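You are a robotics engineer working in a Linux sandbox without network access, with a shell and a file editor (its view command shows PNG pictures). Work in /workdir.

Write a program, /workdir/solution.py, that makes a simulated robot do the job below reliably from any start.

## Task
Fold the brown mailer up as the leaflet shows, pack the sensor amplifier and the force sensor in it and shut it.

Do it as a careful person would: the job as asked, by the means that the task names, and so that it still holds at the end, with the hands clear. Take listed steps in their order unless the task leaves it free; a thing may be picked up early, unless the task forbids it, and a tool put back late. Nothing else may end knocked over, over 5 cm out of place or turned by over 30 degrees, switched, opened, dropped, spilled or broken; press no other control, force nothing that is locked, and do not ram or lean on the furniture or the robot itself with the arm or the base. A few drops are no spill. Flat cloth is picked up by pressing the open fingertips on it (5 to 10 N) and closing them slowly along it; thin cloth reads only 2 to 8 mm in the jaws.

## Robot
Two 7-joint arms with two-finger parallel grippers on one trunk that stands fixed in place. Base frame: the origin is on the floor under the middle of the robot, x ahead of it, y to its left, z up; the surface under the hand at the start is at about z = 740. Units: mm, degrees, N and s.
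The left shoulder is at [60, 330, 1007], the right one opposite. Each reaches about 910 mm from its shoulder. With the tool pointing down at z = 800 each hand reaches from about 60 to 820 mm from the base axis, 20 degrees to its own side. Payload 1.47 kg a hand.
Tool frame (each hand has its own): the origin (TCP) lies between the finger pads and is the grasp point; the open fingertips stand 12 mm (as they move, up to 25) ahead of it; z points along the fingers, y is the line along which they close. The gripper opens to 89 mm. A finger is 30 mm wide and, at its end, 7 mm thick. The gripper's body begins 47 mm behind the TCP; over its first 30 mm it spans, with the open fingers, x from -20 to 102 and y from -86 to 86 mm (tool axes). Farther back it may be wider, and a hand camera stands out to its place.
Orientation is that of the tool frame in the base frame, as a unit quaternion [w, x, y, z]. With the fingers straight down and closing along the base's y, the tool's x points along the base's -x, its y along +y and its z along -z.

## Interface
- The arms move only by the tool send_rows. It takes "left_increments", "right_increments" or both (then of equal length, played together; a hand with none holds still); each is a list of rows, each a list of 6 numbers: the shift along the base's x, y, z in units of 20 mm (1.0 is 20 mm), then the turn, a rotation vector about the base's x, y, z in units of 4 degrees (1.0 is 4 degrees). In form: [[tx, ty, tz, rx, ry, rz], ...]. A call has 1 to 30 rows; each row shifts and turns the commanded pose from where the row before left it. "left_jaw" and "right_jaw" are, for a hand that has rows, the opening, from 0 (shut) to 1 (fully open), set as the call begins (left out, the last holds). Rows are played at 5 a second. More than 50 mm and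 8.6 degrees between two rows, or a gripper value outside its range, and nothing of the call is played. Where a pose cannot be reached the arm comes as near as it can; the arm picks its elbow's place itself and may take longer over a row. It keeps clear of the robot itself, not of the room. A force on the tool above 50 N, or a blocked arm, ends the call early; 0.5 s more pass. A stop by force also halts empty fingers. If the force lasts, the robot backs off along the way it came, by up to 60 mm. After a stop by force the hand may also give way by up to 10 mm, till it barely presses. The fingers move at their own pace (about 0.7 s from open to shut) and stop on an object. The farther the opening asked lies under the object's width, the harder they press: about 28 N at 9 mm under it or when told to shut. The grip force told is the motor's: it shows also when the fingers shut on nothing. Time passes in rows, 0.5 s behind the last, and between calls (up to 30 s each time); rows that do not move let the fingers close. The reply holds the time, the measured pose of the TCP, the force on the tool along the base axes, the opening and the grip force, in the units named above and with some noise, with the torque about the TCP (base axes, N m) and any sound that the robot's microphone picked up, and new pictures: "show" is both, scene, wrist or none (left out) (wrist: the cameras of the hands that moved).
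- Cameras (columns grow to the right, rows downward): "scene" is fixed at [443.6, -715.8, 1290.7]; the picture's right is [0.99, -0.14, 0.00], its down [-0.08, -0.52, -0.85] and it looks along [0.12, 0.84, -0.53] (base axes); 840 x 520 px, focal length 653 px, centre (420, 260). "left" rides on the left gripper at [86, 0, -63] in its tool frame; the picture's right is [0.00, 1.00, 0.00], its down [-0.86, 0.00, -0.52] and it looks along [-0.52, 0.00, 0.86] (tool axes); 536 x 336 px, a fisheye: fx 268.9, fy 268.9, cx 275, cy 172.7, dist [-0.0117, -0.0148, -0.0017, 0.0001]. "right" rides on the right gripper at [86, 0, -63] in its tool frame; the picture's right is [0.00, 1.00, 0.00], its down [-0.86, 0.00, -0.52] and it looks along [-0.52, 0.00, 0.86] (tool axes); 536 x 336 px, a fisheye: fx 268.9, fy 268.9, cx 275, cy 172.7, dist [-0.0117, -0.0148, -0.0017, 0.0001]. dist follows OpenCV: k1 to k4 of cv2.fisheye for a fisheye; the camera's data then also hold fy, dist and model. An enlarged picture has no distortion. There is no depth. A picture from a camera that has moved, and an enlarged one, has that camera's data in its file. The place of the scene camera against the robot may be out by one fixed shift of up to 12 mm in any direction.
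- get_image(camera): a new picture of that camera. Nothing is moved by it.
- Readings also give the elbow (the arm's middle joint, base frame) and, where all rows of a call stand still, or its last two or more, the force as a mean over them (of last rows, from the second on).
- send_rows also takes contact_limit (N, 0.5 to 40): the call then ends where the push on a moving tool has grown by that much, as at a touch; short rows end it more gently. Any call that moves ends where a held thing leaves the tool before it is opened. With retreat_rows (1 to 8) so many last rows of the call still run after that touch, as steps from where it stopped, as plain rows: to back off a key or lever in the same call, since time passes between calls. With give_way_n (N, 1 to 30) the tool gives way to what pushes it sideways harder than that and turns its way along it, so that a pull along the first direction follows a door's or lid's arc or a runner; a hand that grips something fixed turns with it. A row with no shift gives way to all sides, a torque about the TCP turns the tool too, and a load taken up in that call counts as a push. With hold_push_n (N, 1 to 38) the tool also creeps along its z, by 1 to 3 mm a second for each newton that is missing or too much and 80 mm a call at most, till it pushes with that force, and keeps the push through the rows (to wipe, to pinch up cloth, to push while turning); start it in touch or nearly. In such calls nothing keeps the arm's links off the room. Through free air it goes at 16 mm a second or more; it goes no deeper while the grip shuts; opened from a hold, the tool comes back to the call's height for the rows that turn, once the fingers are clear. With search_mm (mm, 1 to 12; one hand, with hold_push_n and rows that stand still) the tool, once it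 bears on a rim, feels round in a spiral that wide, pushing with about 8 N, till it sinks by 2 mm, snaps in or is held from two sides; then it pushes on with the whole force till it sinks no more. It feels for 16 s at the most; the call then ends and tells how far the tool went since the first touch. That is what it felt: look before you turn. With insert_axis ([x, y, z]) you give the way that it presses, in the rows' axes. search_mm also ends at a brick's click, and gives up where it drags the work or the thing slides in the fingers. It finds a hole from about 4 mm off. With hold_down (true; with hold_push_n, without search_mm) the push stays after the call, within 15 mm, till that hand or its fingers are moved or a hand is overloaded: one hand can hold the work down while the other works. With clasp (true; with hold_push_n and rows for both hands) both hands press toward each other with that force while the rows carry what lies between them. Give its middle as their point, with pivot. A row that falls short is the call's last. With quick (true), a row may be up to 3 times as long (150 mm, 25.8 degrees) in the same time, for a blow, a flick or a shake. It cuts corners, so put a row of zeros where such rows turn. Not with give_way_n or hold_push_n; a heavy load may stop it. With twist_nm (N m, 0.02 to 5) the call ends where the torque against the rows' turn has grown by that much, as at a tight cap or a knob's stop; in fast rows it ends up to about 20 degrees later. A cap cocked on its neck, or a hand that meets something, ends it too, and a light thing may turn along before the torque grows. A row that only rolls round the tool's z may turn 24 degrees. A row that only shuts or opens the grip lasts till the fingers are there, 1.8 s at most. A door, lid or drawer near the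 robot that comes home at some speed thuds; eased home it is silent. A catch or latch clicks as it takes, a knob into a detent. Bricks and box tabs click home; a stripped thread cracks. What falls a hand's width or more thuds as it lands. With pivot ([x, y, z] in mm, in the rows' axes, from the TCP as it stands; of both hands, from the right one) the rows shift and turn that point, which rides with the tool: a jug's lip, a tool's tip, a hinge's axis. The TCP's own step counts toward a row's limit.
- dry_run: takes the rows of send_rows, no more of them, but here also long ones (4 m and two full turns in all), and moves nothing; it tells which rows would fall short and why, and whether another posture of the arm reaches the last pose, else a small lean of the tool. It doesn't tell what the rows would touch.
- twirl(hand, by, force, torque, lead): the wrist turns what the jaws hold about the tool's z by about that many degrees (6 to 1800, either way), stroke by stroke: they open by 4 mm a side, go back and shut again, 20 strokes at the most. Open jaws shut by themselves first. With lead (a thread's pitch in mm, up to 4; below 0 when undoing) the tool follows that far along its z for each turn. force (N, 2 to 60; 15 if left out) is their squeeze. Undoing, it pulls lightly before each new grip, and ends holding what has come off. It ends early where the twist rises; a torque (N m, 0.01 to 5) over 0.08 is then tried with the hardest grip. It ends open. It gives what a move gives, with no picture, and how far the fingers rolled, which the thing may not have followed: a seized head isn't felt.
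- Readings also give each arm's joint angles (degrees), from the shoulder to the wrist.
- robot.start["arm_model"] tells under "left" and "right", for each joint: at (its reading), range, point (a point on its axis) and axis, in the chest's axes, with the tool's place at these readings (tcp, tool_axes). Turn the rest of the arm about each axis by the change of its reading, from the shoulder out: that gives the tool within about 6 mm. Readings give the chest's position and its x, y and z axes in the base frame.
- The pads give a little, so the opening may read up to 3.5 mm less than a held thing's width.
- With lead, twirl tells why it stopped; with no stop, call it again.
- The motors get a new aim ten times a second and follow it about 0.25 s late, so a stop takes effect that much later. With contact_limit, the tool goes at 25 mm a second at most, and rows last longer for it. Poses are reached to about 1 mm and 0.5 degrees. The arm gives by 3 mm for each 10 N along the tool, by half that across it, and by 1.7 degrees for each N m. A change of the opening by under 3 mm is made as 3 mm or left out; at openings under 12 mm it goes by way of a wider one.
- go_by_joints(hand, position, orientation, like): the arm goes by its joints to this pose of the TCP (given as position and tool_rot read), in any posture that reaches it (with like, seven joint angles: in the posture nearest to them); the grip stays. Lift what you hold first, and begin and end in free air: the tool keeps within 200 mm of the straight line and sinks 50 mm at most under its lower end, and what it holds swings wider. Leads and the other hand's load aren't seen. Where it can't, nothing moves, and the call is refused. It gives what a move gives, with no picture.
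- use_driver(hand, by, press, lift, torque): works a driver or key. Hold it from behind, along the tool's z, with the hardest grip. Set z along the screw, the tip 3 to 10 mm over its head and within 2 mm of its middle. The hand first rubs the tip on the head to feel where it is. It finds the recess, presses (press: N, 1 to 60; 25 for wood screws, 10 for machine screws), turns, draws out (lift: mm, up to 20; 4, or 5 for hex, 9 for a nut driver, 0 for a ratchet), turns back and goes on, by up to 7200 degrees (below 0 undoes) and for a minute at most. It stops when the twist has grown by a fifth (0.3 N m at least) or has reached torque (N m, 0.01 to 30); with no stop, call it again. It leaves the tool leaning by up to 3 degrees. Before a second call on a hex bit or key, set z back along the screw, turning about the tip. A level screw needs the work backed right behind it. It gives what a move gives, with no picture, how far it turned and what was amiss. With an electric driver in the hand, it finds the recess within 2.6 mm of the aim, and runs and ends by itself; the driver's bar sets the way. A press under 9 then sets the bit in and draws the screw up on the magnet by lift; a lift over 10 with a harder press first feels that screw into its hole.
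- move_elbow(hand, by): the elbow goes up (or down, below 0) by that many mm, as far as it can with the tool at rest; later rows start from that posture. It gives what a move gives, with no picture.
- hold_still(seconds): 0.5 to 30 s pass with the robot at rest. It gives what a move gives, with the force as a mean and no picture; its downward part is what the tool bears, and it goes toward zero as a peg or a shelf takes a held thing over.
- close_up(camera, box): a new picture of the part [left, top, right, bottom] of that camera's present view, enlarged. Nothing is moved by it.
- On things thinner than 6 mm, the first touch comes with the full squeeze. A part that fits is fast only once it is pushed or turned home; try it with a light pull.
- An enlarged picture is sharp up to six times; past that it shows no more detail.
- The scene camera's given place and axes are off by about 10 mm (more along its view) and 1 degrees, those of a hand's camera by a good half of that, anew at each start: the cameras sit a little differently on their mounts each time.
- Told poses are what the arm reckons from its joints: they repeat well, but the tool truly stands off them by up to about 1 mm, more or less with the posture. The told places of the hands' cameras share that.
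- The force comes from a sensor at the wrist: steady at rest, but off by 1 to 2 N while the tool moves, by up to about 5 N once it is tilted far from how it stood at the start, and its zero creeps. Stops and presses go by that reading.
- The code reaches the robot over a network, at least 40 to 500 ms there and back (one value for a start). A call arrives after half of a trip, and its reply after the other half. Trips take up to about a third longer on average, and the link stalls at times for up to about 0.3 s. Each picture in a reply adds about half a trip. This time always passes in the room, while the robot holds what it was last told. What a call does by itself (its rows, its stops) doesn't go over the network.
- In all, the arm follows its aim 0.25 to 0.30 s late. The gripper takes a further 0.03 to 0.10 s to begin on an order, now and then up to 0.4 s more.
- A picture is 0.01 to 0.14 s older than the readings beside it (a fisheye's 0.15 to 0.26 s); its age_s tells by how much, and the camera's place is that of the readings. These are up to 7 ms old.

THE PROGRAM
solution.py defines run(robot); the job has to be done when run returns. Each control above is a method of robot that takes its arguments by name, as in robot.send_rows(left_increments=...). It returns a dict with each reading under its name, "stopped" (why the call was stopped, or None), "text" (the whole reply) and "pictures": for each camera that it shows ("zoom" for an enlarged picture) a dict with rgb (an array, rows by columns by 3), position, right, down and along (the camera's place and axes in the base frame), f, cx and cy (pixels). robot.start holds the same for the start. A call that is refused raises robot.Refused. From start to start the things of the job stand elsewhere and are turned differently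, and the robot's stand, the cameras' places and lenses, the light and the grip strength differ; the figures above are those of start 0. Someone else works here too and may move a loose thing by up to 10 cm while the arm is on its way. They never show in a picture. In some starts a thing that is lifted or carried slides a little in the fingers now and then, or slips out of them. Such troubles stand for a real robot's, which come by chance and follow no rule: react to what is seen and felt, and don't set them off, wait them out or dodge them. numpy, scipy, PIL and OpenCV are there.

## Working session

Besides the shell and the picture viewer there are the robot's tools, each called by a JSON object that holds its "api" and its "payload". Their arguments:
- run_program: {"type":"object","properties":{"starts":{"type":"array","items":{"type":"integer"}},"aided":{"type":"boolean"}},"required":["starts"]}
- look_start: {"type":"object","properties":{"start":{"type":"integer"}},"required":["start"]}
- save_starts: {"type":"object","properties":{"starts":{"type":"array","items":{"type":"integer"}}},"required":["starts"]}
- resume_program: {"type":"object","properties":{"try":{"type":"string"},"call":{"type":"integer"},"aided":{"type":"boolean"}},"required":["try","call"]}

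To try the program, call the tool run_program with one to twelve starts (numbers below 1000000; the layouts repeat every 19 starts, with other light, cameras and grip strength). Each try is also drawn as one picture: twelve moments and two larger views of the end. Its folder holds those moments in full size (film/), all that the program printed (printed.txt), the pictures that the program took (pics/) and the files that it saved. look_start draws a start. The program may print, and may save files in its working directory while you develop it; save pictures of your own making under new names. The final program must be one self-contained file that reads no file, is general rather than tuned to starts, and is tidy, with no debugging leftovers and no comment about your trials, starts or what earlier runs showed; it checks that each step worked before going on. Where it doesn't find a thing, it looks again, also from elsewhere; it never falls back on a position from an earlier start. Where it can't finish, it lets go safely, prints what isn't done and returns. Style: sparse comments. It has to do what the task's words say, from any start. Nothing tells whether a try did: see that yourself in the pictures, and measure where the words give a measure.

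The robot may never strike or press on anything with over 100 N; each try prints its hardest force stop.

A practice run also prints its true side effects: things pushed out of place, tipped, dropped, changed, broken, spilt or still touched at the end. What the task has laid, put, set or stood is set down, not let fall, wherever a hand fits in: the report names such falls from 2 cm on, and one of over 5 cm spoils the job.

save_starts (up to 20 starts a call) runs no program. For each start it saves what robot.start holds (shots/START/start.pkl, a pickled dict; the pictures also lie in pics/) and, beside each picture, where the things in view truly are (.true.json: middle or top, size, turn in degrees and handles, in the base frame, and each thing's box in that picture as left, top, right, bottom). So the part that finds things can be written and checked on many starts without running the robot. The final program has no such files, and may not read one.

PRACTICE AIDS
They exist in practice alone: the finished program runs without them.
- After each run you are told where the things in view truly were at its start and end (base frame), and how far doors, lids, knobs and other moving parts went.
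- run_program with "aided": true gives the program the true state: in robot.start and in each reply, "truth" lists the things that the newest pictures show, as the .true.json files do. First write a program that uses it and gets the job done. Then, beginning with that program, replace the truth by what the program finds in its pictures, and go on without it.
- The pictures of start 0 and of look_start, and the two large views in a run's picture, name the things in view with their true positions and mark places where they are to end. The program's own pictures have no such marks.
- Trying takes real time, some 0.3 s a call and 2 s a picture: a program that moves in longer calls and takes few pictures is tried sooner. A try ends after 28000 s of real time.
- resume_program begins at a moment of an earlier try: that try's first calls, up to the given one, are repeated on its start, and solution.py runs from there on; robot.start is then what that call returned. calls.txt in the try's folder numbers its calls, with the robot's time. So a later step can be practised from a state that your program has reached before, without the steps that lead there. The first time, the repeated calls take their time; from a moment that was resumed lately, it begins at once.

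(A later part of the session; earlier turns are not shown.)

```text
truly, at the end (base frame, mm): brown mailer inside top [469.0, -55.0, 742.0], turned -92.0 degrees; brown mailer right wall top middle [462.0, -134.0, 799.0], turned to 87.1 degrees (shut 90.0, open 0.0); brown mailer right lid wing middle [463.0, -128.0, 775.0], turned to 89.0 degrees (shut 90.0, open 0.0); brown mailer right outer wall middle [462.0, -136.0, 770.0], turned to 89.5 degrees (shut 90.0, open 0.0); brown mailer right inner wall middle [462.0, -131.0, 771.0], turned to 92.2 degrees (shut 90.0, open 0.0); brown mailer lid middle [465.0, -55.0, 797.0], turned to 91.5 degrees (shut 90.0, open 0.0); brown mailer front wall middle [419.0, -53.0, 769.0], turned to 89.2 degrees (shut 90.0, open 0.0); brown mailer tuck flap middle [421.0, -53.0, 769.0], turned to 88.1 degrees (shut 90.0, open 0.0); brown mailer left wall top middle [468.0, 24.0, 799.0], turned to 94.3 degrees (shut 90.0, open 0.0); brown mailer back wall middle [511.0, -57.0, 770.0], turned to 91.2 degrees (shut 90.0, open 0.0); brown mailer left outer wall middle [469.0, 26.0, 770.0], turned to 89.6 degrees (shut 90.0, open 0.0); brown mailer left lid wing middle [469.0, 18.0, 775.0], turned to 89.0 degrees (shut 90.0, open 0.0); brown mailer left inner wall middle [468.0, 21.0, 770.0], turned to 85.0 degrees (shut 90.0, open 0.0); drive cover middle [598.0, -530.0, 749.0], turned -115.0 degrees; holder base middle [578.0, 600.0, 806.0], turned -90.0 degrees
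truly, parts that move: brown mailer left back ear turns from 90 (shut) to 0 (open) degrees: 0 at the start, -1 to 146.6 on the way, 89.4 at the end; brown mailer left inner wall turns from 90 (shut) to 0 (open) degrees: 0 at the start, 0 to 106.9 on the way, 85 at the end; brown mailer left wall top turns from 90 (shut) to 0 (open) degrees: 0 at the start, 0 to 103.8 on the way, 94.3 at the end; brown mailer left lid wing turns from 90 (shut) to 0 (open) degrees: 0 at the start, -0.3 to 152.2 on the way, 89 at the end; brown mailer left outer wall turns from 90 (shut) to 0 (open) degrees: -0 at the start, -3.2 to 90.5 on the way, 89.6 at the end; brown mailer right front ear turns from 90 (shut) to 0 (open) degrees: 0 at the start, -5.7 to 139.4 on the way, 89.4 at the end; brown mailer right outer wall turns from 90 (shut) to 0 (open) degrees: 0 at the start, -3.3 to 90.5 on the way, 89.5 at the end; brown mailer right wall top turns from 90 (shut) to 0 (open) degrees: -0 at the start, -0 to 88.2 on the way, 87.1 at the end
The mailer is folded, packed and shut.

start 158: the program ran to its end; ended at 772 s after 402 calls; force stops 0; side effects: none; picture: runs/083_start158/film.png
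truly, at the start (base frame, mm): brown mailer middle [475.0, -67.0, 741.0], turned -110.0 degrees; sensor amplifier middle [566.0, 207.0, 748.0], turned 20.0 degrees; brown mailer inside top [479.0, -68.0, 742.0], turned -110.0 degrees; force sensor middle [739.0, -210.0, 749.0], turned -99.0 degrees; brown mailer left front ear middle [439.0, 50.0, 741.0], turned to -0.0 degrees (shut 90.0, open 0.0); brown mailer left wall top middle [522.0, 66.0, 741.0], turned to -0.0 degrees (shut 90.0, open 0.0); brown mailer left inner wall middle [533.0, 95.0, 741.0], turned to -0.0 degrees (shut 90.0, open 0.0); brown mailer left outer wall middle [512.0, 37.0, 741.0], turned to -0.0 degrees (shut 90.0, open 0.0); brown mailer front wall middle [405.0, -42.0, 741.0], turned to 0.0 degrees (shut 90.0, open 0.0); brown mailer left back ear middle [577.0, 1.0, 741.0], turned to 0.0 degrees (shut 90.0, open 0.0); lobed disc middle [543.0, -694.0, 745.0], turned -70.0 degrees; brown mailer back wall middle [546.0, -92.0, 741.0], turned to -0.0 degrees (shut 90.0, open 0.0); brass cam middle [532.0, -777.0, 751.0], turned -117.0 degrees; drive cover middle [598.0, -579.0, 749.0], turned -115.0 degrees; brown mailer left lid wing middle [647.0, -28.0, 741.0], turned to 0.0 degrees (shut 90.0, open 0.0); brown mailer right front ear middle [373.0, -135.0, 741.0], turned to -0.0 degrees (shut 90.0, open 0.0)
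truly, at the end (base frame, mm): brown mailer inside top [467.0, -55.0, 742.0], turned -89.0 degrees; brown mailer right wall top middle [464.0, -134.0, 799.0], turned to 88.0 degrees (shut 90.0, open 0.0); brown mailer right lid wing middle [465.0, -128.0, 775.0], turned to 89.0 degrees (shut 90.0, open 0.0); brown mailer right outer wall middle [464.0, -136.0, 770.0], turned to 89.5 degrees (shut 90.0, open 0.0); brown mailer right inner wall middle [464.0, -131.0, 771.0], turned to 91.3 degrees (shut 90.0, open 0.0); brown mailer lid middle [463.0, -55.0, 797.0], turned to 91.5 degrees (shut 90.0, open 0.0); brown mailer front wall middle [417.0, -55.0, 769.0], turned to 89.2 degrees (shut 90.0, open 0.0); brown mailer tuck flap middle [419.0, -55.0, 769.0], turned to 88.1 degrees (shut 90.0, open 0.0); brown mailer left wall top middle [462.0, 24.0, 799.0], turned to 94.6 degrees (shut 90.0, open 0.0); brown mailer back wall middle [509.0, -54.0, 770.0], turned to 91.2 degrees (shut 90.0, open 0.0); brown mailer left outer wall middle [462.0, 26.0, 770.0], turned to 89.6 degrees (shut 90.0, open 0.0); brown mailer left lid wing middle [463.0, 18.0, 775.0], turned to 89.0 degrees (shut 90.0, open 0.0); drive cover middle [598.0, -579.0, 749.0], turned -115.0 degrees
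truly, parts that move: brown mailer left front ear turns from 90 (shut) to 0 (open) degrees: -0 at the start, -4.3 to 145.2 on the way, 89.4 at the end; brown mailer left wall top turns from 90 (shut) to 0 (open) degrees: -0 at the start, -0 to 103.6 on the way, 94.6 at the end; brown mailer left inner wall turns from 90 (shut) to 0 (open) degrees: -0 at the start, -0 to 106.3 on the way, 84.7 at the end; brown mailer left outer wall turns from 90 (shut) to 0 (open) degrees: -0 at the start, -3.1 to 90.4 on the way, 89.6 at the end; brown mailer front wall turns from 90 (shut) to 0 (open) degrees: 0 at the start, -32.9 to 141.4 on the way, 89.2 at the end; brown mailer left back ear turns from 90 (shut) to 0 (open) degrees: 0 at the start, -0.4 to 144.7 on the way, 89.4 at the end; brown mailer back wall turns from 90 (shut) to 0 (open) degrees: -0 at the start, -0 to 91.3 on the way, 91.2 at the end; brown mailer left lid wing turns from 90 (shut) to 0 (open) degrees: 0 at the start, -0.2 to 150.4 on the way, 89 at the end
The mailer is folded, packed and shut.

start 159: the program ran to its end; ended at 826 s after 460 calls; force stops 0; side effects: none; picture: runs/083_start159/film.png
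truly, at the start (base frame, mm): brown mailer middle [449.0, -135.0, 741.0], turned -122.0 degrees; sensor amplifier middle [647.0, 141.0, 748.0], turned -178.0 degrees; brown mailer inside top [452.0, -138.0, 742.0], turned -122.0 degrees; force sensor middle [663.0, -288.0, 750.0], turned -151.0 degrees; brown mailer right lid wing middle [526.0, -294.0, 741.0], turned to 0.0 degrees (shut 90.0, open 0.0); brown mailer right back ear middle [459.0, -257.0, 741.0], turned to 0.0 degrees (shut 90.0, open 0.0); brown mailer right inner wall middle [358.0, -281.0, 741.0], turned to -0.0 degrees (shut 90.0, open 0.0); brown mailer right wall top middle [374.0, -255.0, 741.0], turned to -0.0 degrees (shut 90.0, open 0.0); brown mailer right outer wall middle [391.0, -229.0, 741.0], turned to 0.0 degrees (shut 90.0, open 0.0); brown mailer left front ear middle [438.0, -13.0, 741.0], turned to -0.0 degrees (shut 90.0, open 0.0); brown mailer lid middle [575.0, -214.0, 741.0], turned to 0.0 degrees (shut 90.0, open 0.0); brown mailer back wall middle [512.0, -175.0, 741.0], turned to 0.0 degrees (shut 90.0, open 0.0); brown mailer tuck flap middle [635.0, -251.0, 741.0], turned to -0.0 degrees (shut 90.0, open 0.0); brown mailer right front ear middle [335.0, -180.0, 741.0], turned to -0.0 degrees (shut 90.0, open 0.0); brown mailer front wall middle [385.0, -96.0, 741.0], turned to -0.0 degrees (shut 90.0, open 0.0); brown mailer left wall top middle [523.0, -15.0, 741.0], turned to -0.0 degrees (shut 90.0, open 0.0)
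truly, at the end (base frame, mm): brown mailer inside top [464.0, -78.0, 742.0], turned -91.0 degrees; brown mailer right wall top middle [459.0, -157.0, 799.0], turned to 88.6 degrees (shut 90.0, open 0.0); brown mailer right lid wing middle [460.0, -151.0, 775.0], turned to 89.0 degrees (shut 90.0, open 0.0); brown mailer right outer wall middle [459.0, -159.0, 770.0], turned to 89.5 degrees (shut 90.0, open 0.0); brown mailer right inner wall middle [459.0, -154.0, 771.0], turned to 90.7 degrees (shut 90.0, open 0.0); red bridge middle [478.0, 330.0, 745.0], turned -75.0 degrees; brown mailer lid middle [460.0, -78.0, 797.0], turned to 91.5 degrees (shut 90.0, open 0.0); end cap middle [573.0, 300.0, 747.0], turned -90.0 degrees; end cap middle [573.0, 355.0, 747.0], turned -90.0 degrees; brown mailer front wall middle [414.0, -78.0, 769.0], turned to 89.2 degrees (shut 90.0, open 0.0); brown mailer tuck flap middle [416.0, -78.0, 769.0], turned to 88.1 degrees (shut 90.0, open 0.0); brown mailer back wall middle [506.0, -79.0, 770.0], turned to 91.2 degrees (shut 90.0, open 0.0); brown mailer left wall top middle [461.0, 1.0, 799.0], turned to 94.0 degrees (shut 90.0, open 0.0); holder base middle [528.0, 500.0, 806.0], turned -90.0 degrees; brown mailer left lid wing middle [462.0, -5.0, 775.0], turned to 89.0 degrees (shut 90.0, open 0.0); brown mailer left inner wall middle [461.0, -2.0, 770.0], turned to 85.3 degrees (shut 90.0, open 0.0)
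truly, parts that move: brown mailer right lid wing turns from 90 (shut) to 0 (open) degrees: 0 at the start, -0.2 to 151.6 on the way, 89 at the end; brown mailer right back ear turns from 90 (shut) to 0 (open) degrees: 0 at the start, 0 to 143.8 on the way, 89.4 at the end; brown mailer right inner wall turns from 90 (shut) to 0 (open) degrees: -0 at the start, -0 to 107 on the way, 90.7 at the end; brown mailer right wall top turns from 90 (shut) to 0 (open) degrees: -0 at the start, -0 to 89.5 on the way, 88.6 at the end; brown mailer right outer wall turns from 90 (shut) to 0 (open) degrees: 0 at the start, -3.1 to 90.4 on the way, 89.5 at the end; brown mailer left front ear turns from 90 (shut) to 0 (open) degrees: -0 at the start, -3.8 to 142.1 on the way, 89.4 at the end; brown mailer lid turns from 90 (shut) to 0 (open) degrees: 0 at the start, -1.4 to 91.5 on the way, 91.5 at the end; brown mailer back wall turns from 90 (shut) to 0 (open) degrees: 0 at the start, 0 to 91.3 on the way, 91.2 at the end
The mailer is folded, packed and shut.

start 160: the program ran to its end; ended at 850 s after 425 calls; force stops 0; side effects: none; picture: runs/083_start160/film.png
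truly, at the start (base frame, mm): brown mailer middle [438.0, -110.0, 741.0], turned -69.0 degrees; sensor amplifier middle [503.0, 167.0, 748.0], turned -162.0 degrees; brown mailer inside top [441.0, -108.0, 742.0], turned -69.0 degrees; force sensor middle [617.0, -254.0, 749.0], turned -75.0 degrees; brown mailer right inner wall middle [499.0, -270.0, 741.0], turned to -0.0 degrees (shut 90.0, open 0.0); brown mailer right wall top middle [488.0, -242.0, 741.0], turned to -0.0 degrees (shut 90.0, open 0.0); brown mailer right outer wall middle [477.0, -213.0, 741.0], turned to -0.0 degrees (shut 90.0, open 0.0); brown mailer right back ear middle [541.0, -175.0, 741.0], turned to 0.0 degrees (shut 90.0, open 0.0); brown mailer right front ear middle [404.0, -228.0, 741.0], turned to -0.0 degrees (shut 90.0, open 0.0); brown mailer right lid wing middle [611.0, -144.0, 741.0], turned to 0.0 degrees (shut 90.0, open 0.0); brown mailer left inner wall middle [376.0, 51.0, 741.0], turned to -0.0 degrees (shut 90.0, open 0.0); brown mailer left back ear middle [471.0, 8.0, 741.0], turned to 0.0 degrees (shut 90.0, open 0.0); brown mailer left wall top middle [387.0, 22.0, 741.0], turned to -0.0 degrees (shut 90.0, open 0.0); brown mailer left lid wing middle [544.0, 31.0, 741.0], turned to 0.0 degrees (shut 90.0, open 0.0); brown mailer left outer wall middle [398.0, -7.0, 741.0], turned to -0.0 degrees (shut 90.0, open 0.0); brown mailer back wall middle [508.0, -83.0, 741.0], turned to -0.0 degrees (shut 90.0, open 0.0)
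truly, at the end (base frame, mm): brown mailer inside top [474.0, -79.0, 742.0], turned -91.0 degrees; brown mailer right wall top middle [469.0, -158.0, 799.0], turned to 88.8 degrees (shut 90.0, open 0.0); brown mailer right lid wing middle [469.0, -152.0, 775.0], turned to 89.0 degrees (shut 90.0, open 0.0); brown mailer right outer wall middle [469.0, -160.0, 770.0], turned to 89.5 degrees (shut 90.0, open 0.0); brown mailer right inner wall middle [469.0, -155.0, 771.0], turned to 90.5 degrees (shut 90.0, open 0.0); red bridge middle [478.0, 330.0, 745.0], turned -75.0 degrees; brown mailer lid middle [469.0, -79.0, 797.0], turned to 91.4 degrees (shut 90.0, open 0.0); end cap middle [573.0, 300.0, 747.0], turned -90.0 degrees; brown mailer front wall middle [423.0, -78.0, 769.0], turned to 89.1 degrees (shut 90.0, open 0.0); brown mailer tuck flap middle [425.0, -78.0, 769.0], turned to 88.2 degrees (shut 90.0, open 0.0); brown mailer back wall middle [515.0, -79.0, 770.0], turned to 91.3 degrees (shut 90.0, open 0.0); brown mailer left wall top middle [470.0, 0.0, 799.0], turned to 93.8 degrees (shut 90.0, open 0.0); holder base middle [528.0, 500.0, 806.0], turned -90.0 degrees; brown mailer left lid wing middle [471.0, -6.0, 775.0], turned to 89.0 degrees (shut 90.0, open 0.0); brown mailer left inner wall middle [470.0, -3.0, 770.0], turned to 85.5 degrees (shut 90.0, open 0.0); brown mailer left outer wall middle [470.0, 2.0, 770.0], turned to 89.6 degrees (shut 90.0, open 0.0)
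truly, parts that move: brown mailer right inner wall turns from 90 (shut) to 0 (open) degrees: -0 at the start, -0 to 106.3 on the way, 90.5 at the end; brown mailer right wall top turns from 90 (shut) to 0 (open) degrees: -0 at the start, -0 to 89.1 on the way, 88.8 at the end; brown mailer right outer wall turns from 90 (shut) to 0 (open) degrees: -0 at the start, -3.1 to 90.5 on the way, 89.5 at the end; brown mailer right back ear turns from 90 (shut) to 0 (open) degrees: 0 at the start, 0 to 144.3 on the way, 89.4 at the end; brown mailer right front ear turns from 90 (shut) to 0 (open) degrees: -0 at the start, -5.7 to 140.7 on the way, 89.4 at the end; brown mailer right lid wing turns from 90 (shut) to 0 (open) degrees: 0 at the start, -0.7 to 149.8 on the way, 89 at the end; brown mailer left inner wall turns from 90 (shut) to 0 (open) degrees: -0 at the start, -0 to 108.7 on the way, 85.5 at the end; brown mailer left back ear turns from 90 (shut) to 0 (open) degrees: 0 at the start, -1.3 to 144.8 on the way, 89.4 at the end
The mailer is folded, packed and shut.

start 161: the program ran to its end; ended at 1063 s after 477 calls; force stops 0; side effects: none; picture: runs/083_start161/film.png
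truly, at the start (base frame, mm): brown mailer middle [535.0, -211.0, 741.0], turned -105.0 degrees; sensor amplifier middle [718.0, 46.0, 748.0], turned 23.0 degrees; brown mailer inside top [539.0, -213.0, 742.0], turned -105.0 degrees; force sensor middle [734.0, -313.0, 751.0], turned -38.0 degrees; brown mailer right front ear middle [439.0, -287.0, 741.0], turned to 0.0 degrees (shut 90.0, open 0.0); brown mailer right wall top middle [498.0, -348.0, 741.0], turned to -0.0 degrees (shut 90.0, open 0.0); brown mailer right outer wall middle [506.0, -318.0, 741.0], turned to 0.0 degrees (shut 90.0, open 0.0); brown mailer right inner wall middle [490.0, -377.0, 741.0], turned to -0.0 degrees (shut 90.0, open 0.0); holder base middle [578.0, 450.0, 806.0], turned -90.0 degrees; brown mailer front wall middle [463.0, -192.0, 741.0], turned to 0.0 degrees (shut 90.0, open 0.0); brown mailer right back ear middle [580.0, -326.0, 741.0], turned to 0.0 degrees (shut 90.0, open 0.0); brown mailer back wall middle [608.0, -231.0, 741.0], turned to 0.0 degrees (shut 90.0, open 0.0); brown mailer right lid wing middle [654.0, -342.0, 741.0], turned to 0.0 degrees (shut 90.0, open 0.0); brown mailer left front ear middle [491.0, -97.0, 741.0], turned to -0.0 degrees (shut 90.0, open 0.0); red bridge middle [528.0, 280.0, 745.0], turned -75.0 degrees; brown mailer left outer wall middle [564.0, -105.0, 741.0], turned to -0.0 degrees (shut 90.0, open 0.0)
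truly, at the end (base frame, mm): brown mailer inside top [471.0, -115.0, 742.0], turned -92.0 degrees; brown mailer right wall top middle [465.0, -193.0, 799.0], turned to 87.9 degrees (shut 90.0, open 0.0); brown mailer right lid wing middle [466.0, -188.0, 775.0], turned to 89.0 degrees (shut 90.0, open 0.0); brown mailer right outer wall middle [465.0, -196.0, 770.0], turned to 89.5 degrees (shut 90.0, open 0.0); brown mailer right inner wall middle [465.0, -191.0, 771.0], turned to 91.4 degrees (shut 90.0, open 0.0); brown mailer lid middle [467.0, -115.0, 797.0], turned to 91.5 degrees (shut 90.0, open 0.0); brown mailer front wall middle [421.0, -113.0, 769.0], turned to 89.2 degrees (shut 90.0, open 0.0); brown mailer tuck flap middle [423.0, -113.0, 769.0], turned to 88.1 degrees (shut 90.0, open 0.0); brown mailer back wall middle [513.0, -116.0, 770.0], turned to 91.2 degrees (shut 90.0, open 0.0); brown mailer left wall top middle [470.0, -36.0, 799.0], turned to 93.7 degrees (shut 90.0, open 0.0); end cap middle [623.0, 250.0, 747.0], turned -90.0 degrees; brown mailer left lid wing middle [470.0, -42.0, 775.0], turned to 89.0 degrees (shut 90.0, open 0.0); brown mailer left inner wall middle [470.0, -39.0, 770.0], turned to 85.6 degrees (shut 90.0, open 0.0); brown mailer left front ear middle [443.0, -35.0, 768.0], turned to 89.4 degrees (shut 90.0, open 0.0); brown mailer left outer wall middle [470.0, -34.0, 770.0], turned to 89.5 degrees (shut 90.0, open 0.0)
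truly, parts that move: brown mailer right front ear turns from 90 (shut) to 0 (open) degrees: 0 at the start, -5.5 to 141.7 on the way, 89.4 at the end; brown mailer right wall top turns from 90 (shut) to 0 (open) degrees: -0 at the start, -0 to 90.2 on the way, 87.9 at the end; brown mailer right outer wall turns from 90 (shut) to 0 (open) degrees: 0 at the start, -3 to 90.5 on the way, 89.5 at the end; brown mailer right inner wall turns from 90 (shut) to 0 (open) degrees: -0 at the start, -0 to 107 on the way, 91.4 at the end; brown mailer front wall turns from 90 (shut) to 0 (open) degrees: 0 at the start, -34.9 to 142.7 on the way, 89.2 at the end; brown mailer right back ear turns from 90 (shut) to 0 (open) degrees: 0 at the start, 0 to 147.8 on the way, 89.4 at the end; brown mailer back wall turns from 90 (shut) to 0 (open) degrees: 0 at the start, 0 to 91.3 on the way, 91.2 at the end; brown mailer right lid wing turns from 90 (shut) to 0 (open) degrees: 0 at the start, -0.2 to 151.6 on the way, 89 at the end
The mailer is folded, packed and shut.

start 162: the program ran to its end; ended at 996 s after 455 calls; force stops 0; side effects: none; picture: runs/083_start162/film.png
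truly, at the start (base frame, mm): brown mailer middle [543.0, -39.0, 741.0], turned -117.0 degrees; sensor amplifier middle [687.0, 157.0, 748.0], turned 40.0 degrees; brown mailer inside top [547.0, -40.0, 742.0], turned -117.0 degrees; force sensor middle [677.0, -195.0, 751.0], turned 101.0 degrees; brown mailer right inner wall middle [464.0, -191.0, 741.0], turned to -0.0 degrees (shut 90.0, open 0.0); brown mailer right wall top middle [478.0, -164.0, 741.0], turned to -0.0 degrees (shut 90.0, open 0.0); brown mailer right outer wall middle [493.0, -136.0, 741.0], turned to 0.0 degrees (shut 90.0, open 0.0); brown mailer right back ear middle [563.0, -159.0, 741.0], turned to 0.0 degrees (shut 90.0, open 0.0); brown mailer right front ear middle [433.0, -92.0, 741.0], turned to 0.0 degrees (shut 90.0, open 0.0); brown mailer right lid wing middle [633.0, -190.0, 741.0], turned to 0.0 degrees (shut 90.0, open 0.0); brown mailer left front ear middle [523.0, 82.0, 741.0], turned to -0.0 degrees (shut 90.0, open 0.0); brown mailer back wall middle [610.0, -73.0, 741.0], turned to -0.0 degrees (shut 90.0, open 0.0); brown mailer front wall middle [477.0, -4.0, 741.0], turned to -0.0 degrees (shut 90.0, open 0.0); brown mailer lid middle [675.0, -107.0, 741.0], turned to -0.0 degrees (shut 90.0, open 0.0); red bridge middle [528.0, 380.0, 745.0], turned -75.0 degrees; brown mailer left wall top middle [608.0, 87.0, 741.0], turned to 0.0 degrees (shut 90.0, open 0.0)
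truly, at the end (base frame, mm): brown mailer inside top [469.0, -51.0, 742.0], turned -94.0 degrees; brown mailer right wall top middle [459.0, -129.0, 799.0], turned to 89.0 degrees (shut 90.0, open 0.0); brown mailer right lid wing middle [460.0, -123.0, 775.0], turned to 89.0 degrees (shut 90.0, open 0.0); brown mailer right outer wall middle [459.0, -131.0, 770.0], turned to 89.5 degrees (shut 90.0, open 0.0); brown mailer right inner wall middle [459.0, -126.0, 771.0], turned to 90.2 degrees (shut 90.0, open 0.0); red bridge middle [528.0, 380.0, 745.0], turned -75.0 degrees; brown mailer lid middle [465.0, -51.0, 797.0], turned to 91.5 degrees (shut 90.0, open 0.0); brown mailer left wall top middle [470.0, 28.0, 799.0], turned to 93.1 degrees (shut 90.0, open 0.0); brown mailer front wall middle [419.0, -47.0, 769.0], turned to 89.2 degrees (shut 90.0, open 0.0); brown mailer tuck flap middle [421.0, -47.0, 769.0], turned to 88.1 degrees (shut 90.0, open 0.0); end cap middle [623.0, 350.0, 747.0], turned -90.0 degrees; brown mailer back wall middle [510.0, -54.0, 770.0], turned to 91.2 degrees (shut 90.0, open 0.0); brown mailer left outer wall middle [471.0, 30.0, 770.0], turned to 89.5 degrees (shut 90.0, open 0.0); brown mailer left lid wing middle [471.0, 22.0, 775.0], turned to 89.0 degrees (shut 90.0, open 0.0); end cap middle [623.0, 405.0, 747.0], turned -90.0 degrees; holder base middle [578.0, 550.0, 806.0], turned -90.0 degrees
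truly, parts that move: brown mailer right inner wall turns from 90 (shut) to 0 (open) degrees: -0 at the start, -0 to 106 on the way, 90.2 at the end; brown mailer right wall top turns from 90 (shut) to 0 (open) degrees: -0 at the start, -0 to 91.3 on the way, 89 at the end; brown mailer right outer wall turns from 90 (shut) to 0 (open) degrees: 0 at the start, -3 to 90.5 on the way, 89.5 at the end; brown mailer right back ear turns from 90 (shut) to 0 (open) degrees: 0 at the start, 0 to 146.1 on the way, 89.4 at the end; brown mailer right front ear turns from 90 (shut) to 0 (open) degrees: 0 at the start, -4.9 to 143.6 on the way, 89.4 at the end; brown mailer right lid wing turns from 90 (shut) to 0 (open) degrees: 0 at the start, -0.4 to 149.9 on the way, 89 at the end; brown mailer left front ear turns from 90 (shut) to 0 (open) degrees: -0 at the start, -5 to 143.1 on the way, 89.4 at the end; brown mailer back wall turns from 90 (shut) to 0 (open) degrees: -0 at the start, -0 to 91.3 on the way, 91.2 at the end
The mailer is folded, packed and shut.

start 163: the program ran to its end; ended at 700 s after 391 calls; force stops 0; side effects: none; picture: runs/083_start163/film.png
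truly, at the start (base frame, mm): brown mailer middle [491.0, -58.0, 741.0], turned -91.0 degrees; sensor amplifier middle [613.0, 186.0, 748.0], turned 150.0 degrees; brown mailer inside top [495.0, -58.0, 742.0], turned -91.0 degrees; force sensor middle [622.0, -273.0, 749.0], turned -30.0 degrees; brown mailer left inner wall middle [494.0, 114.0, 741.0], turned to -0.0 degrees (shut 90.0, open 0.0); brown mailer left wall top middle [493.0, 83.0, 741.0], turned to -0.0 degrees (shut 90.0, open 0.0); brown mailer left outer wall middle [493.0, 52.0, 741.0], turned to -0.0 degrees (shut 90.0, open 0.0); brown mailer left front ear middle [419.0, 41.0, 741.0], turned to -0.0 degrees (shut 90.0, open 0.0); brown mailer left back ear middle [566.0, 39.0, 741.0], turned to 0.0 degrees (shut 90.0, open 0.0); brown mailer front wall middle [416.0, -57.0, 741.0], turned to 0.0 degrees (shut 90.0, open 0.0); brown mailer left lid wing middle [642.0, 33.0, 741.0], turned to 0.0 degrees (shut 90.0, open 0.0); brown mailer right front ear middle [416.0, -155.0, 741.0], turned to -0.0 degrees (shut 90.0, open 0.0); brown mailer right inner wall middle [488.0, -230.0, 741.0], turned to -0.0 degrees (shut 90.0, open 0.0); brown mailer back wall middle [566.0, -59.0, 741.0], turned to -0.0 degrees (shut 90.0, open 0.0); brown mailer right wall top middle [489.0, -199.0, 741.0], turned to -0.0 degrees (shut 90.0, open 0.0); brown mailer right outer wall middle [489.0, -168.0, 741.0], turned to -0.0 degrees (shut 90.0, open 0.0)
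truly, at the end (base frame, mm): brown mailer inside top [467.0, -53.0, 742.0], turned -89.0 degrees; brown mailer right wall top middle [464.0, -132.0, 799.0], turned to 87.5 degrees (shut 90.0, open 0.0); brown mailer right lid wing middle [464.0, -126.0, 775.0], turned to 89.0 degrees (shut 90.0, open 0.0); brown mailer right outer wall middle [464.0, -134.0, 770.0], turned to 89.5 degrees (shut 90.0, open 0.0); brown mailer right inner wall middle [464.0, -129.0, 771.0], turned to 91.8 degrees (shut 90.0, open 0.0); brown mailer lid middle [463.0, -53.0, 797.0], turned to 91.5 degrees (shut 90.0, open 0.0); brown mailer front wall middle [417.0, -53.0, 769.0], turned to 89.2 degrees (shut 90.0, open 0.0); brown mailer tuck flap middle [419.0, -53.0, 769.0], turned to 88.1 degrees (shut 90.0, open 0.0); brown mailer left wall top middle [462.0, 26.0, 799.0], turned to 94.5 degrees (shut 90.0, open 0.0); brown mailer back wall middle [508.0, -53.0, 770.0], turned to 91.2 degrees (shut 90.0, open 0.0); brown mailer left outer wall middle [462.0, 28.0, 770.0], turned to 89.6 degrees (shut 90.0, open 0.0); brown mailer left lid wing middle [463.0, 20.0, 775.0], turned to 89.0 degrees (shut 90.0, open 0.0); drive cover middle [598.0, -579.0, 749.0], turned -115.0 degrees
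truly, parts that move: brown mailer left inner wall turns from 90 (shut) to 0 (open) degrees: -0 at the start, -0 to 106.2 on the way, 84.8 at the end; brown mailer left wall top turns from 90 (shut) to 0 (open) degrees: -0 at the start, -0 to 103.6 on the way, 94.5 at the end; brown mailer left outer wall turns from 90 (shut) to 0 (open) degrees: -0 at the start, -3.2 to 90.4 on the way, 89.6 at the end; brown mailer left front ear turns from 90 (shut) to 0 (open) degrees: -0 at the start, -5.4 to 142.6 on the way, 89.4 at the end; brown mailer left back ear turns from 90 (shut) to 0 (open) degrees: 0 at the start, -0.9 to 143.2 on the way, 89.4 at the end; brown mailer front wall turns from 90 (shut) to 0 (open) degrees: 0 at the start, -34.1 to 142.6 on the way, 89.2 at the end; brown mailer left lid wing turns from 90 (shut) to 0 (open) degrees: 0 at the start, -0.2 to 149.7 on the way, 89 at the end; brown mailer right front ear turns from 90 (shut) to 0 (open) degrees: -0 at the start, -5.4 to 144.9 on the way, 89.4 at the end
The mailer is folded, packed and shut.
```

```bash
cd /workdir; cat t20.py t21.py; python3 t20.py 083; cp v/a.png v/shut.png; python3 t21.py 083; cp v/a.png v/packed.png; md5sum solution.py
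```

```text
import sys
from vt import *
exec(open('pack.py').read().split('class Packer')[0])
items=Item("sensor amplifier", amplifiers, 42, 41, 55), Item("force sensor", force_sensors, 50, 25, 30)
ims=[]
for d in sorted(glob.glob('runs/%s_start*'%sys.argv[1])):
    P=pics(d);C=[p for p in P if abs(p['position'][2]-960)<25 and 120<abs(p['position'][1]+80)<260 and p['hand']==RIGHT]
    T=[]
    for p in P:
        if p['hand']!=RIGHT: continue
        # the look into the box: the optical axis leans about 25 degrees
        a=np.degrees(np.arccos(-p['along'][2]))
        if 18<a<34 and p['along'][1]>0.3 and abs(p['along'][0])<0.12: T.append(p)
    if not T: continue
    p=T[-1];im=p['rgb'][20:260,130:420,::-1].copy();cv2.putText(im,d.split('start')[1]+' '+p['name'][:3],(4,20),0,0.6,(0,0,255),2);ims.append(im)
while len(ims)%4: ims.append(ims[0]*0)
cv2.imwrite('v/a.png',cv2.resize(np.vstack([np.hstack(ims[i:i+4]) for i in range(0,len(ims),4)]),None,fx=1.4,fy=1.4))
import sys
from vt import *
exec(open('pack.py').read().split('class Packer')[0])
items=Item("sensor amplifier", amplifiers, 42, 41, 55), Item("force sensor", force_sensors, 50, 25, 30)
ims=[]
for d in sorted(glob.glob('runs/%s_start*'%sys.argv[1])):
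    P=pics(d);C=[p for p in P if abs(p['position'][2]-960)<25 and 120<abs(p['position'][1]+80)<260 and p['hand']==RIGHT]
    T=[]
    for p in P:
        if p['hand']!=RIGHT: continue
        # the look into the box: the optical axis leans about 25 degrees
        a=np.degrees(np.arccos(-p['along'][2]))
        if a<8 and abs(p['right'][0])>0.9: T.append(p)
    if not T: continue
    p=T[-1];im=p['rgb'][20:260,130:420,::-1].copy();cv2.putText(im,d.split('start')[1]+' '+p['name'][:3],(4,20),0,0.6,(0,0,255),2);ims.append(im)
while len(ims)%4: ims.append(ims[0]*0)
cv2.imwrite('v/a.png',cv2.resize(np.vstack([np.hstack(ims[i:i+4]) for i in range(0,len(ims),4)]),None,fx=1.4,fy=1.4))
667bbbecd835a29f84006017855ec465  solution.py
```

View /workdir/v/shut.png

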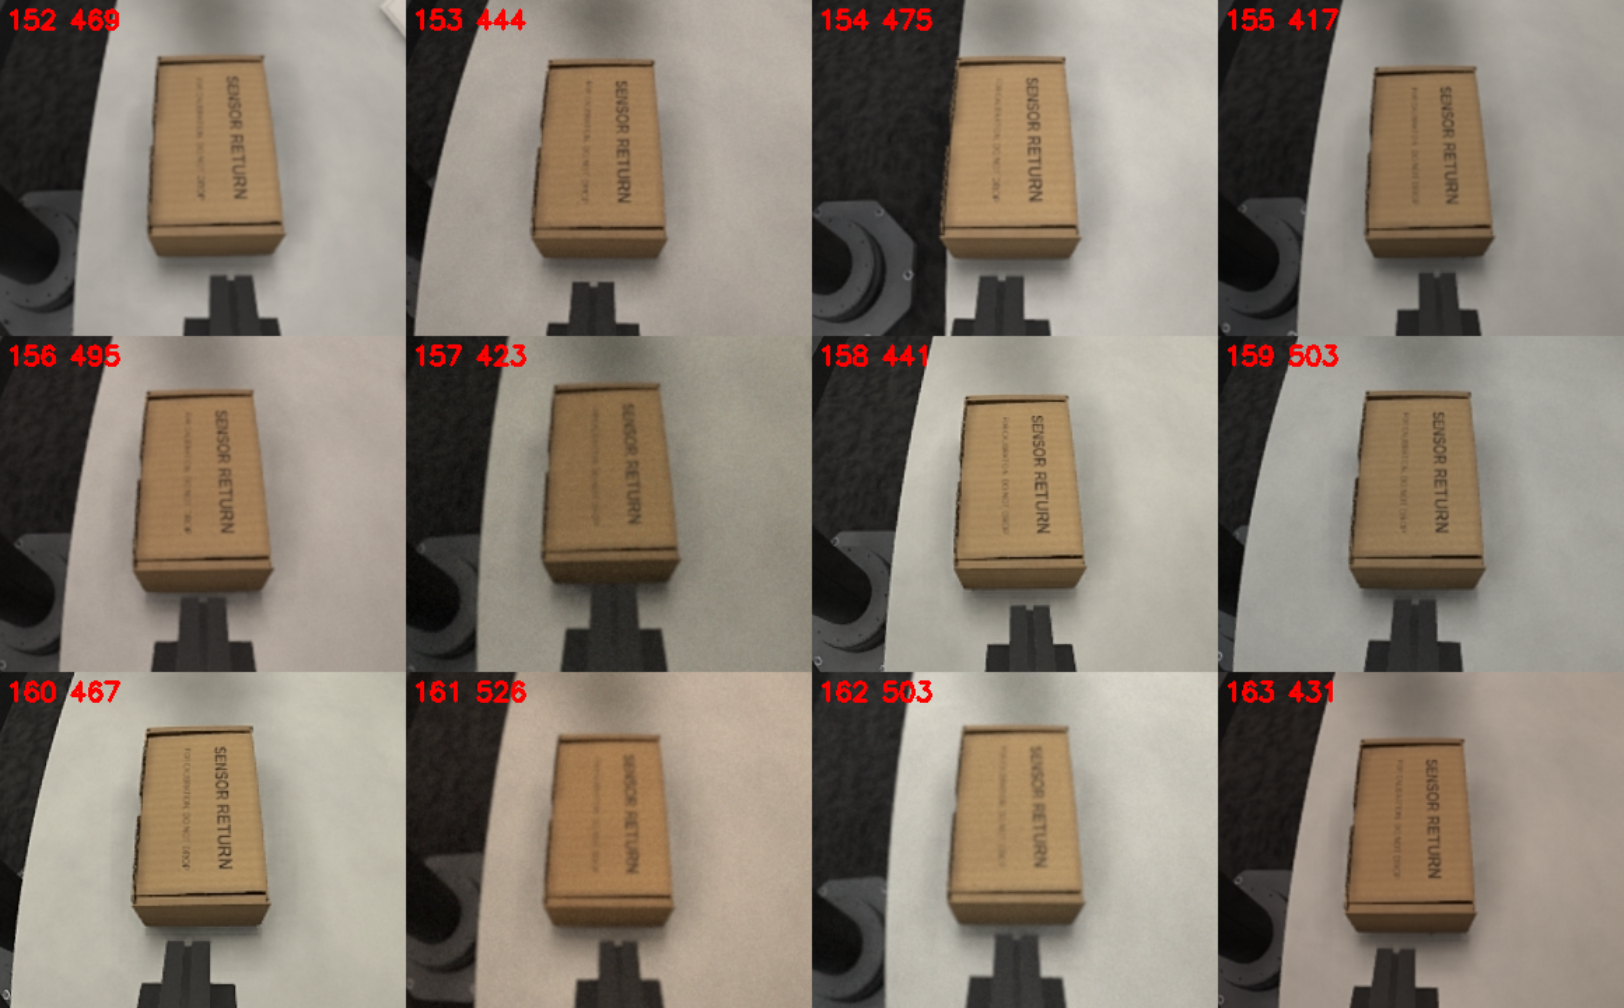

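View /workdir/v/packed.png

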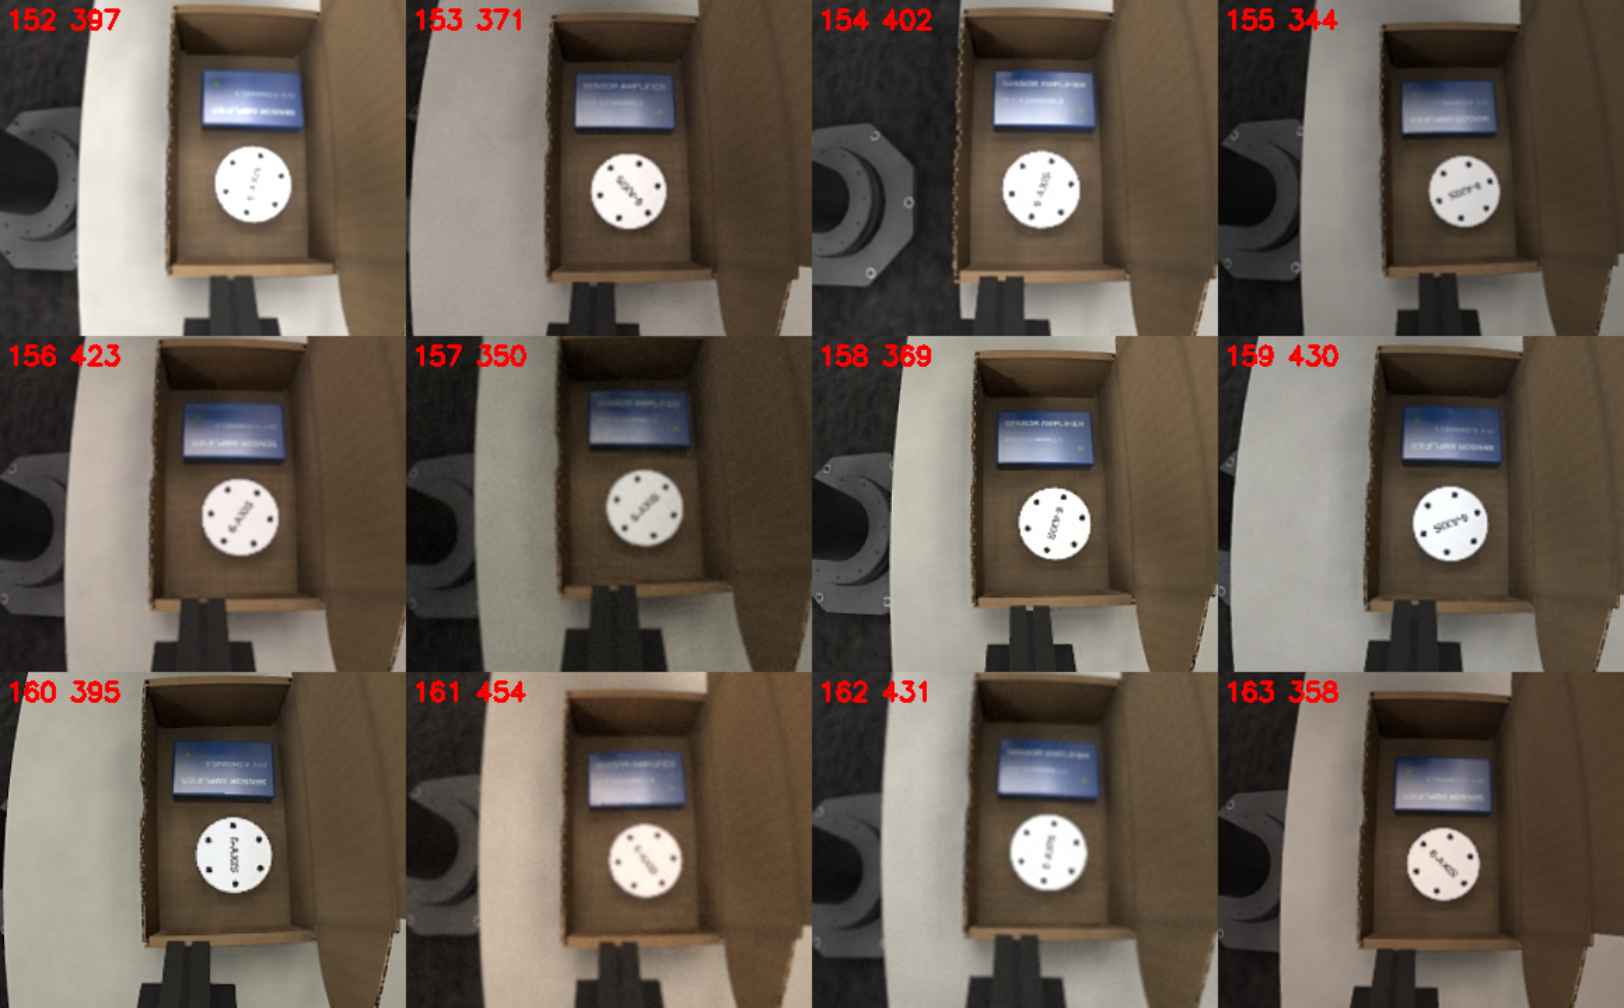

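View /workdir/runs/083_start161/film.png

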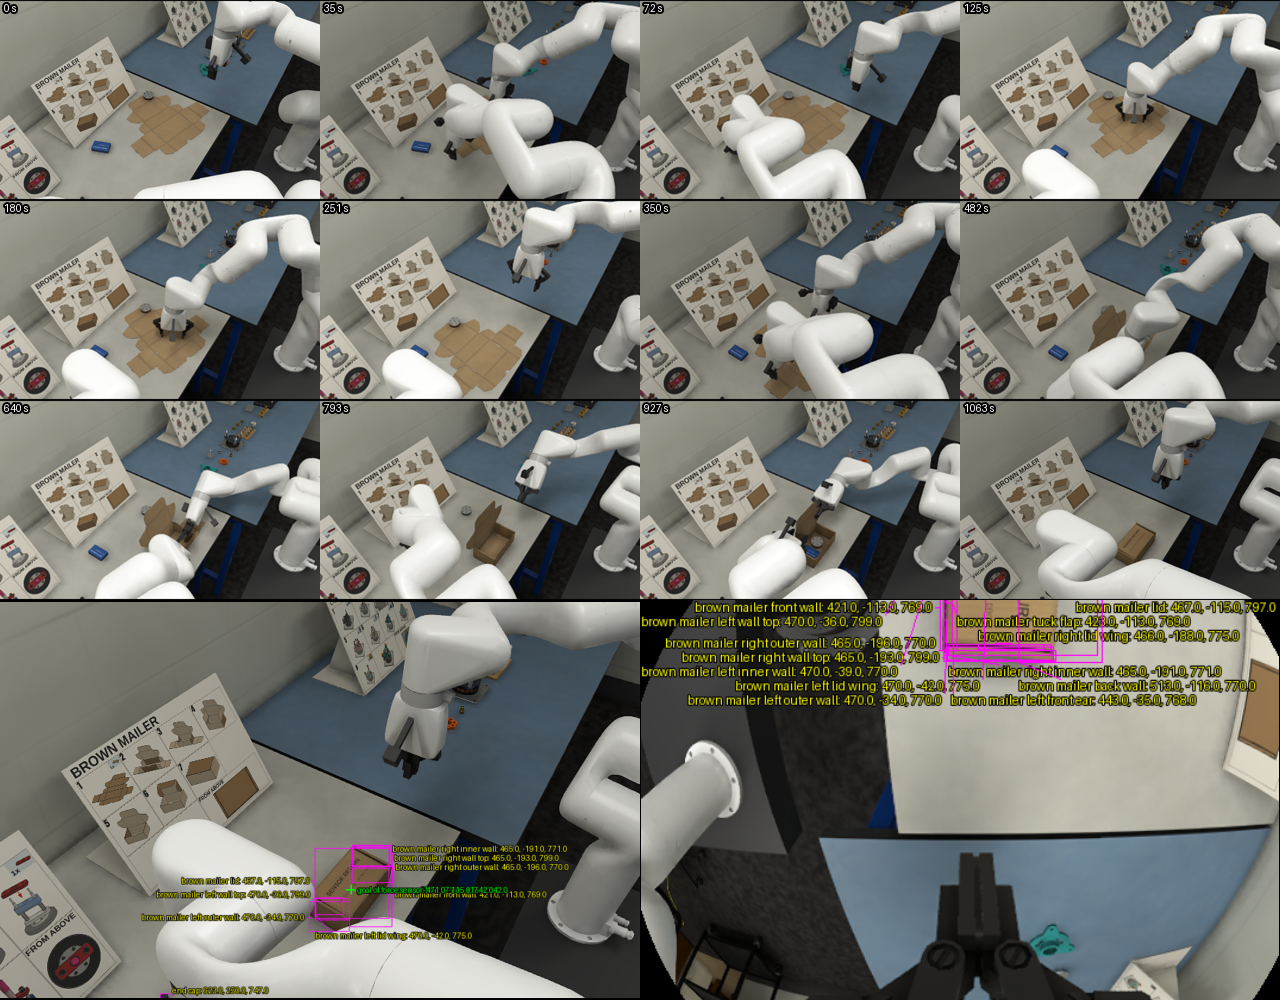

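```bash
cd /workdir && ls runs/083_start161 && head -c 1500 runs/083_start161/calls.txt && echo && for d in runs/083_start*; do echo "$d: $(cat $d/printed.txt | head -3 | tr '\n' '|') slips: $(grep -ciE 'slip|left the|leaves|thud|fell' $d/calls.txt)"; done; cat runs/083_start*/calls.txt | sed -E 's/[-0-9.]+/N/g' | cut -c1-140 | sort | uniq -c | sort -rn | head -30
```

```text
calls.txt
film
film.png
pics
printed.txt
solution.py
1 5.6 s go_by_joints
2 11.2 s go_by_joints
3 14.4 s send_rows
4 15.9 s hold_still
5 16.4 s get_image
6 17.2 s get_image
7 19.9 s send_rows
8 21.5 s hold_still
9 22.0 s get_image
10 22.8 s get_image
11 27.8 s send_rows
12 29.3 s hold_still
13 29.9 s get_image
14 30.7 s get_image
15 34.5 s send_rows
16 36.2 s hold_still
17 36.7 s get_image
18 37.5 s get_image
19 41.9 s send_rows
20 48.4 s send_rows
21 53.8 s send_rows
22 55.4 s hold_still
23 56.0 s get_image
24 57.9 s send_rows
25 59.9 s send_rows
26 62.0 s send_rows
27 63.6 s hold_still
28 64.1 s get_image
29 66.0 s send_rows
30 68.0 s send_rows
31 69.6 s hold_still
32 70.1 s get_image
33 71.5 s send_rows
34 74.3 s send_rows
35 75.7 s send_rows
36 77.7 s send_rows
37 79.8 s send_rows
38 82.6 s go_by_joints
39 85.6 s go_by_joints
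40 89.0 s send_rows
41 90.5 s hold_still
42 91.1 s get_image
43 91.8 s get_image
44 93.9 s send_rows
45 95.5 s hold_still
46 96.0 s get_image
47 96.7 s get_image
48 100.9 s send_rows
49 102.5 s hold_still
50 103.1 s get_image
51 103.8 s get_image
52 107.6 s send_rows
53 109.3 s hold_still
54 109.9 s get_image
55 110.6 s get_image
56 114.7 s send_rows
57 118.4 s send_rows
58 123.6 s send_rows
59 125.0 s send_rows
60 127.0 s send_rows
61 133.1 s send_rows
62 134.6 s send_rows
63 136.2 s send_rows
64 138.5 s go_by_joints
65 140.5 s go_by_joints
66 143.7 s send_rows
67 145.3 s hold_still
68 145.8 s get_image
69 146.7 s get_image
70 148.9 s send_rows
71 150.5 s hold_still
72 151.1 s get_image
73 151.8 s get
runs/083_start152: The mailer is folded, packed and shut.| slips: 0
runs/083_start153: The mailer is folded, packed and shut.| slips: 0
runs/083_start154: The mailer is folded, packed and shut.| slips: 0
runs/083_start155: The mailer is folded, packed and shut.| slips: 0
runs/083_start156: The mailer is folded, packed and shut.| slips: 0
runs/083_start157: The mailer is folded, packed and shut.| slips: 0
runs/083_start158: The mailer is folded, packed and shut.| slips: 0
runs/083_start159: The mailer is folded, packed and shut.| slips: 0
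runs/083_start160: The mailer is folded, packed and shut.| slips: 0
runs/083_start161: The mailer is folded, packed and shut.| slips: 0
runs/083_start162: The mailer is folded, packed and shut.| slips: 0
runs/083_start163: The mailer is folded, packed and shut.| slips: 0
   3250 N N s send_rows
    893 N N s get_image
    832 N N s hold_still
    114 N N s go_by_joints
```

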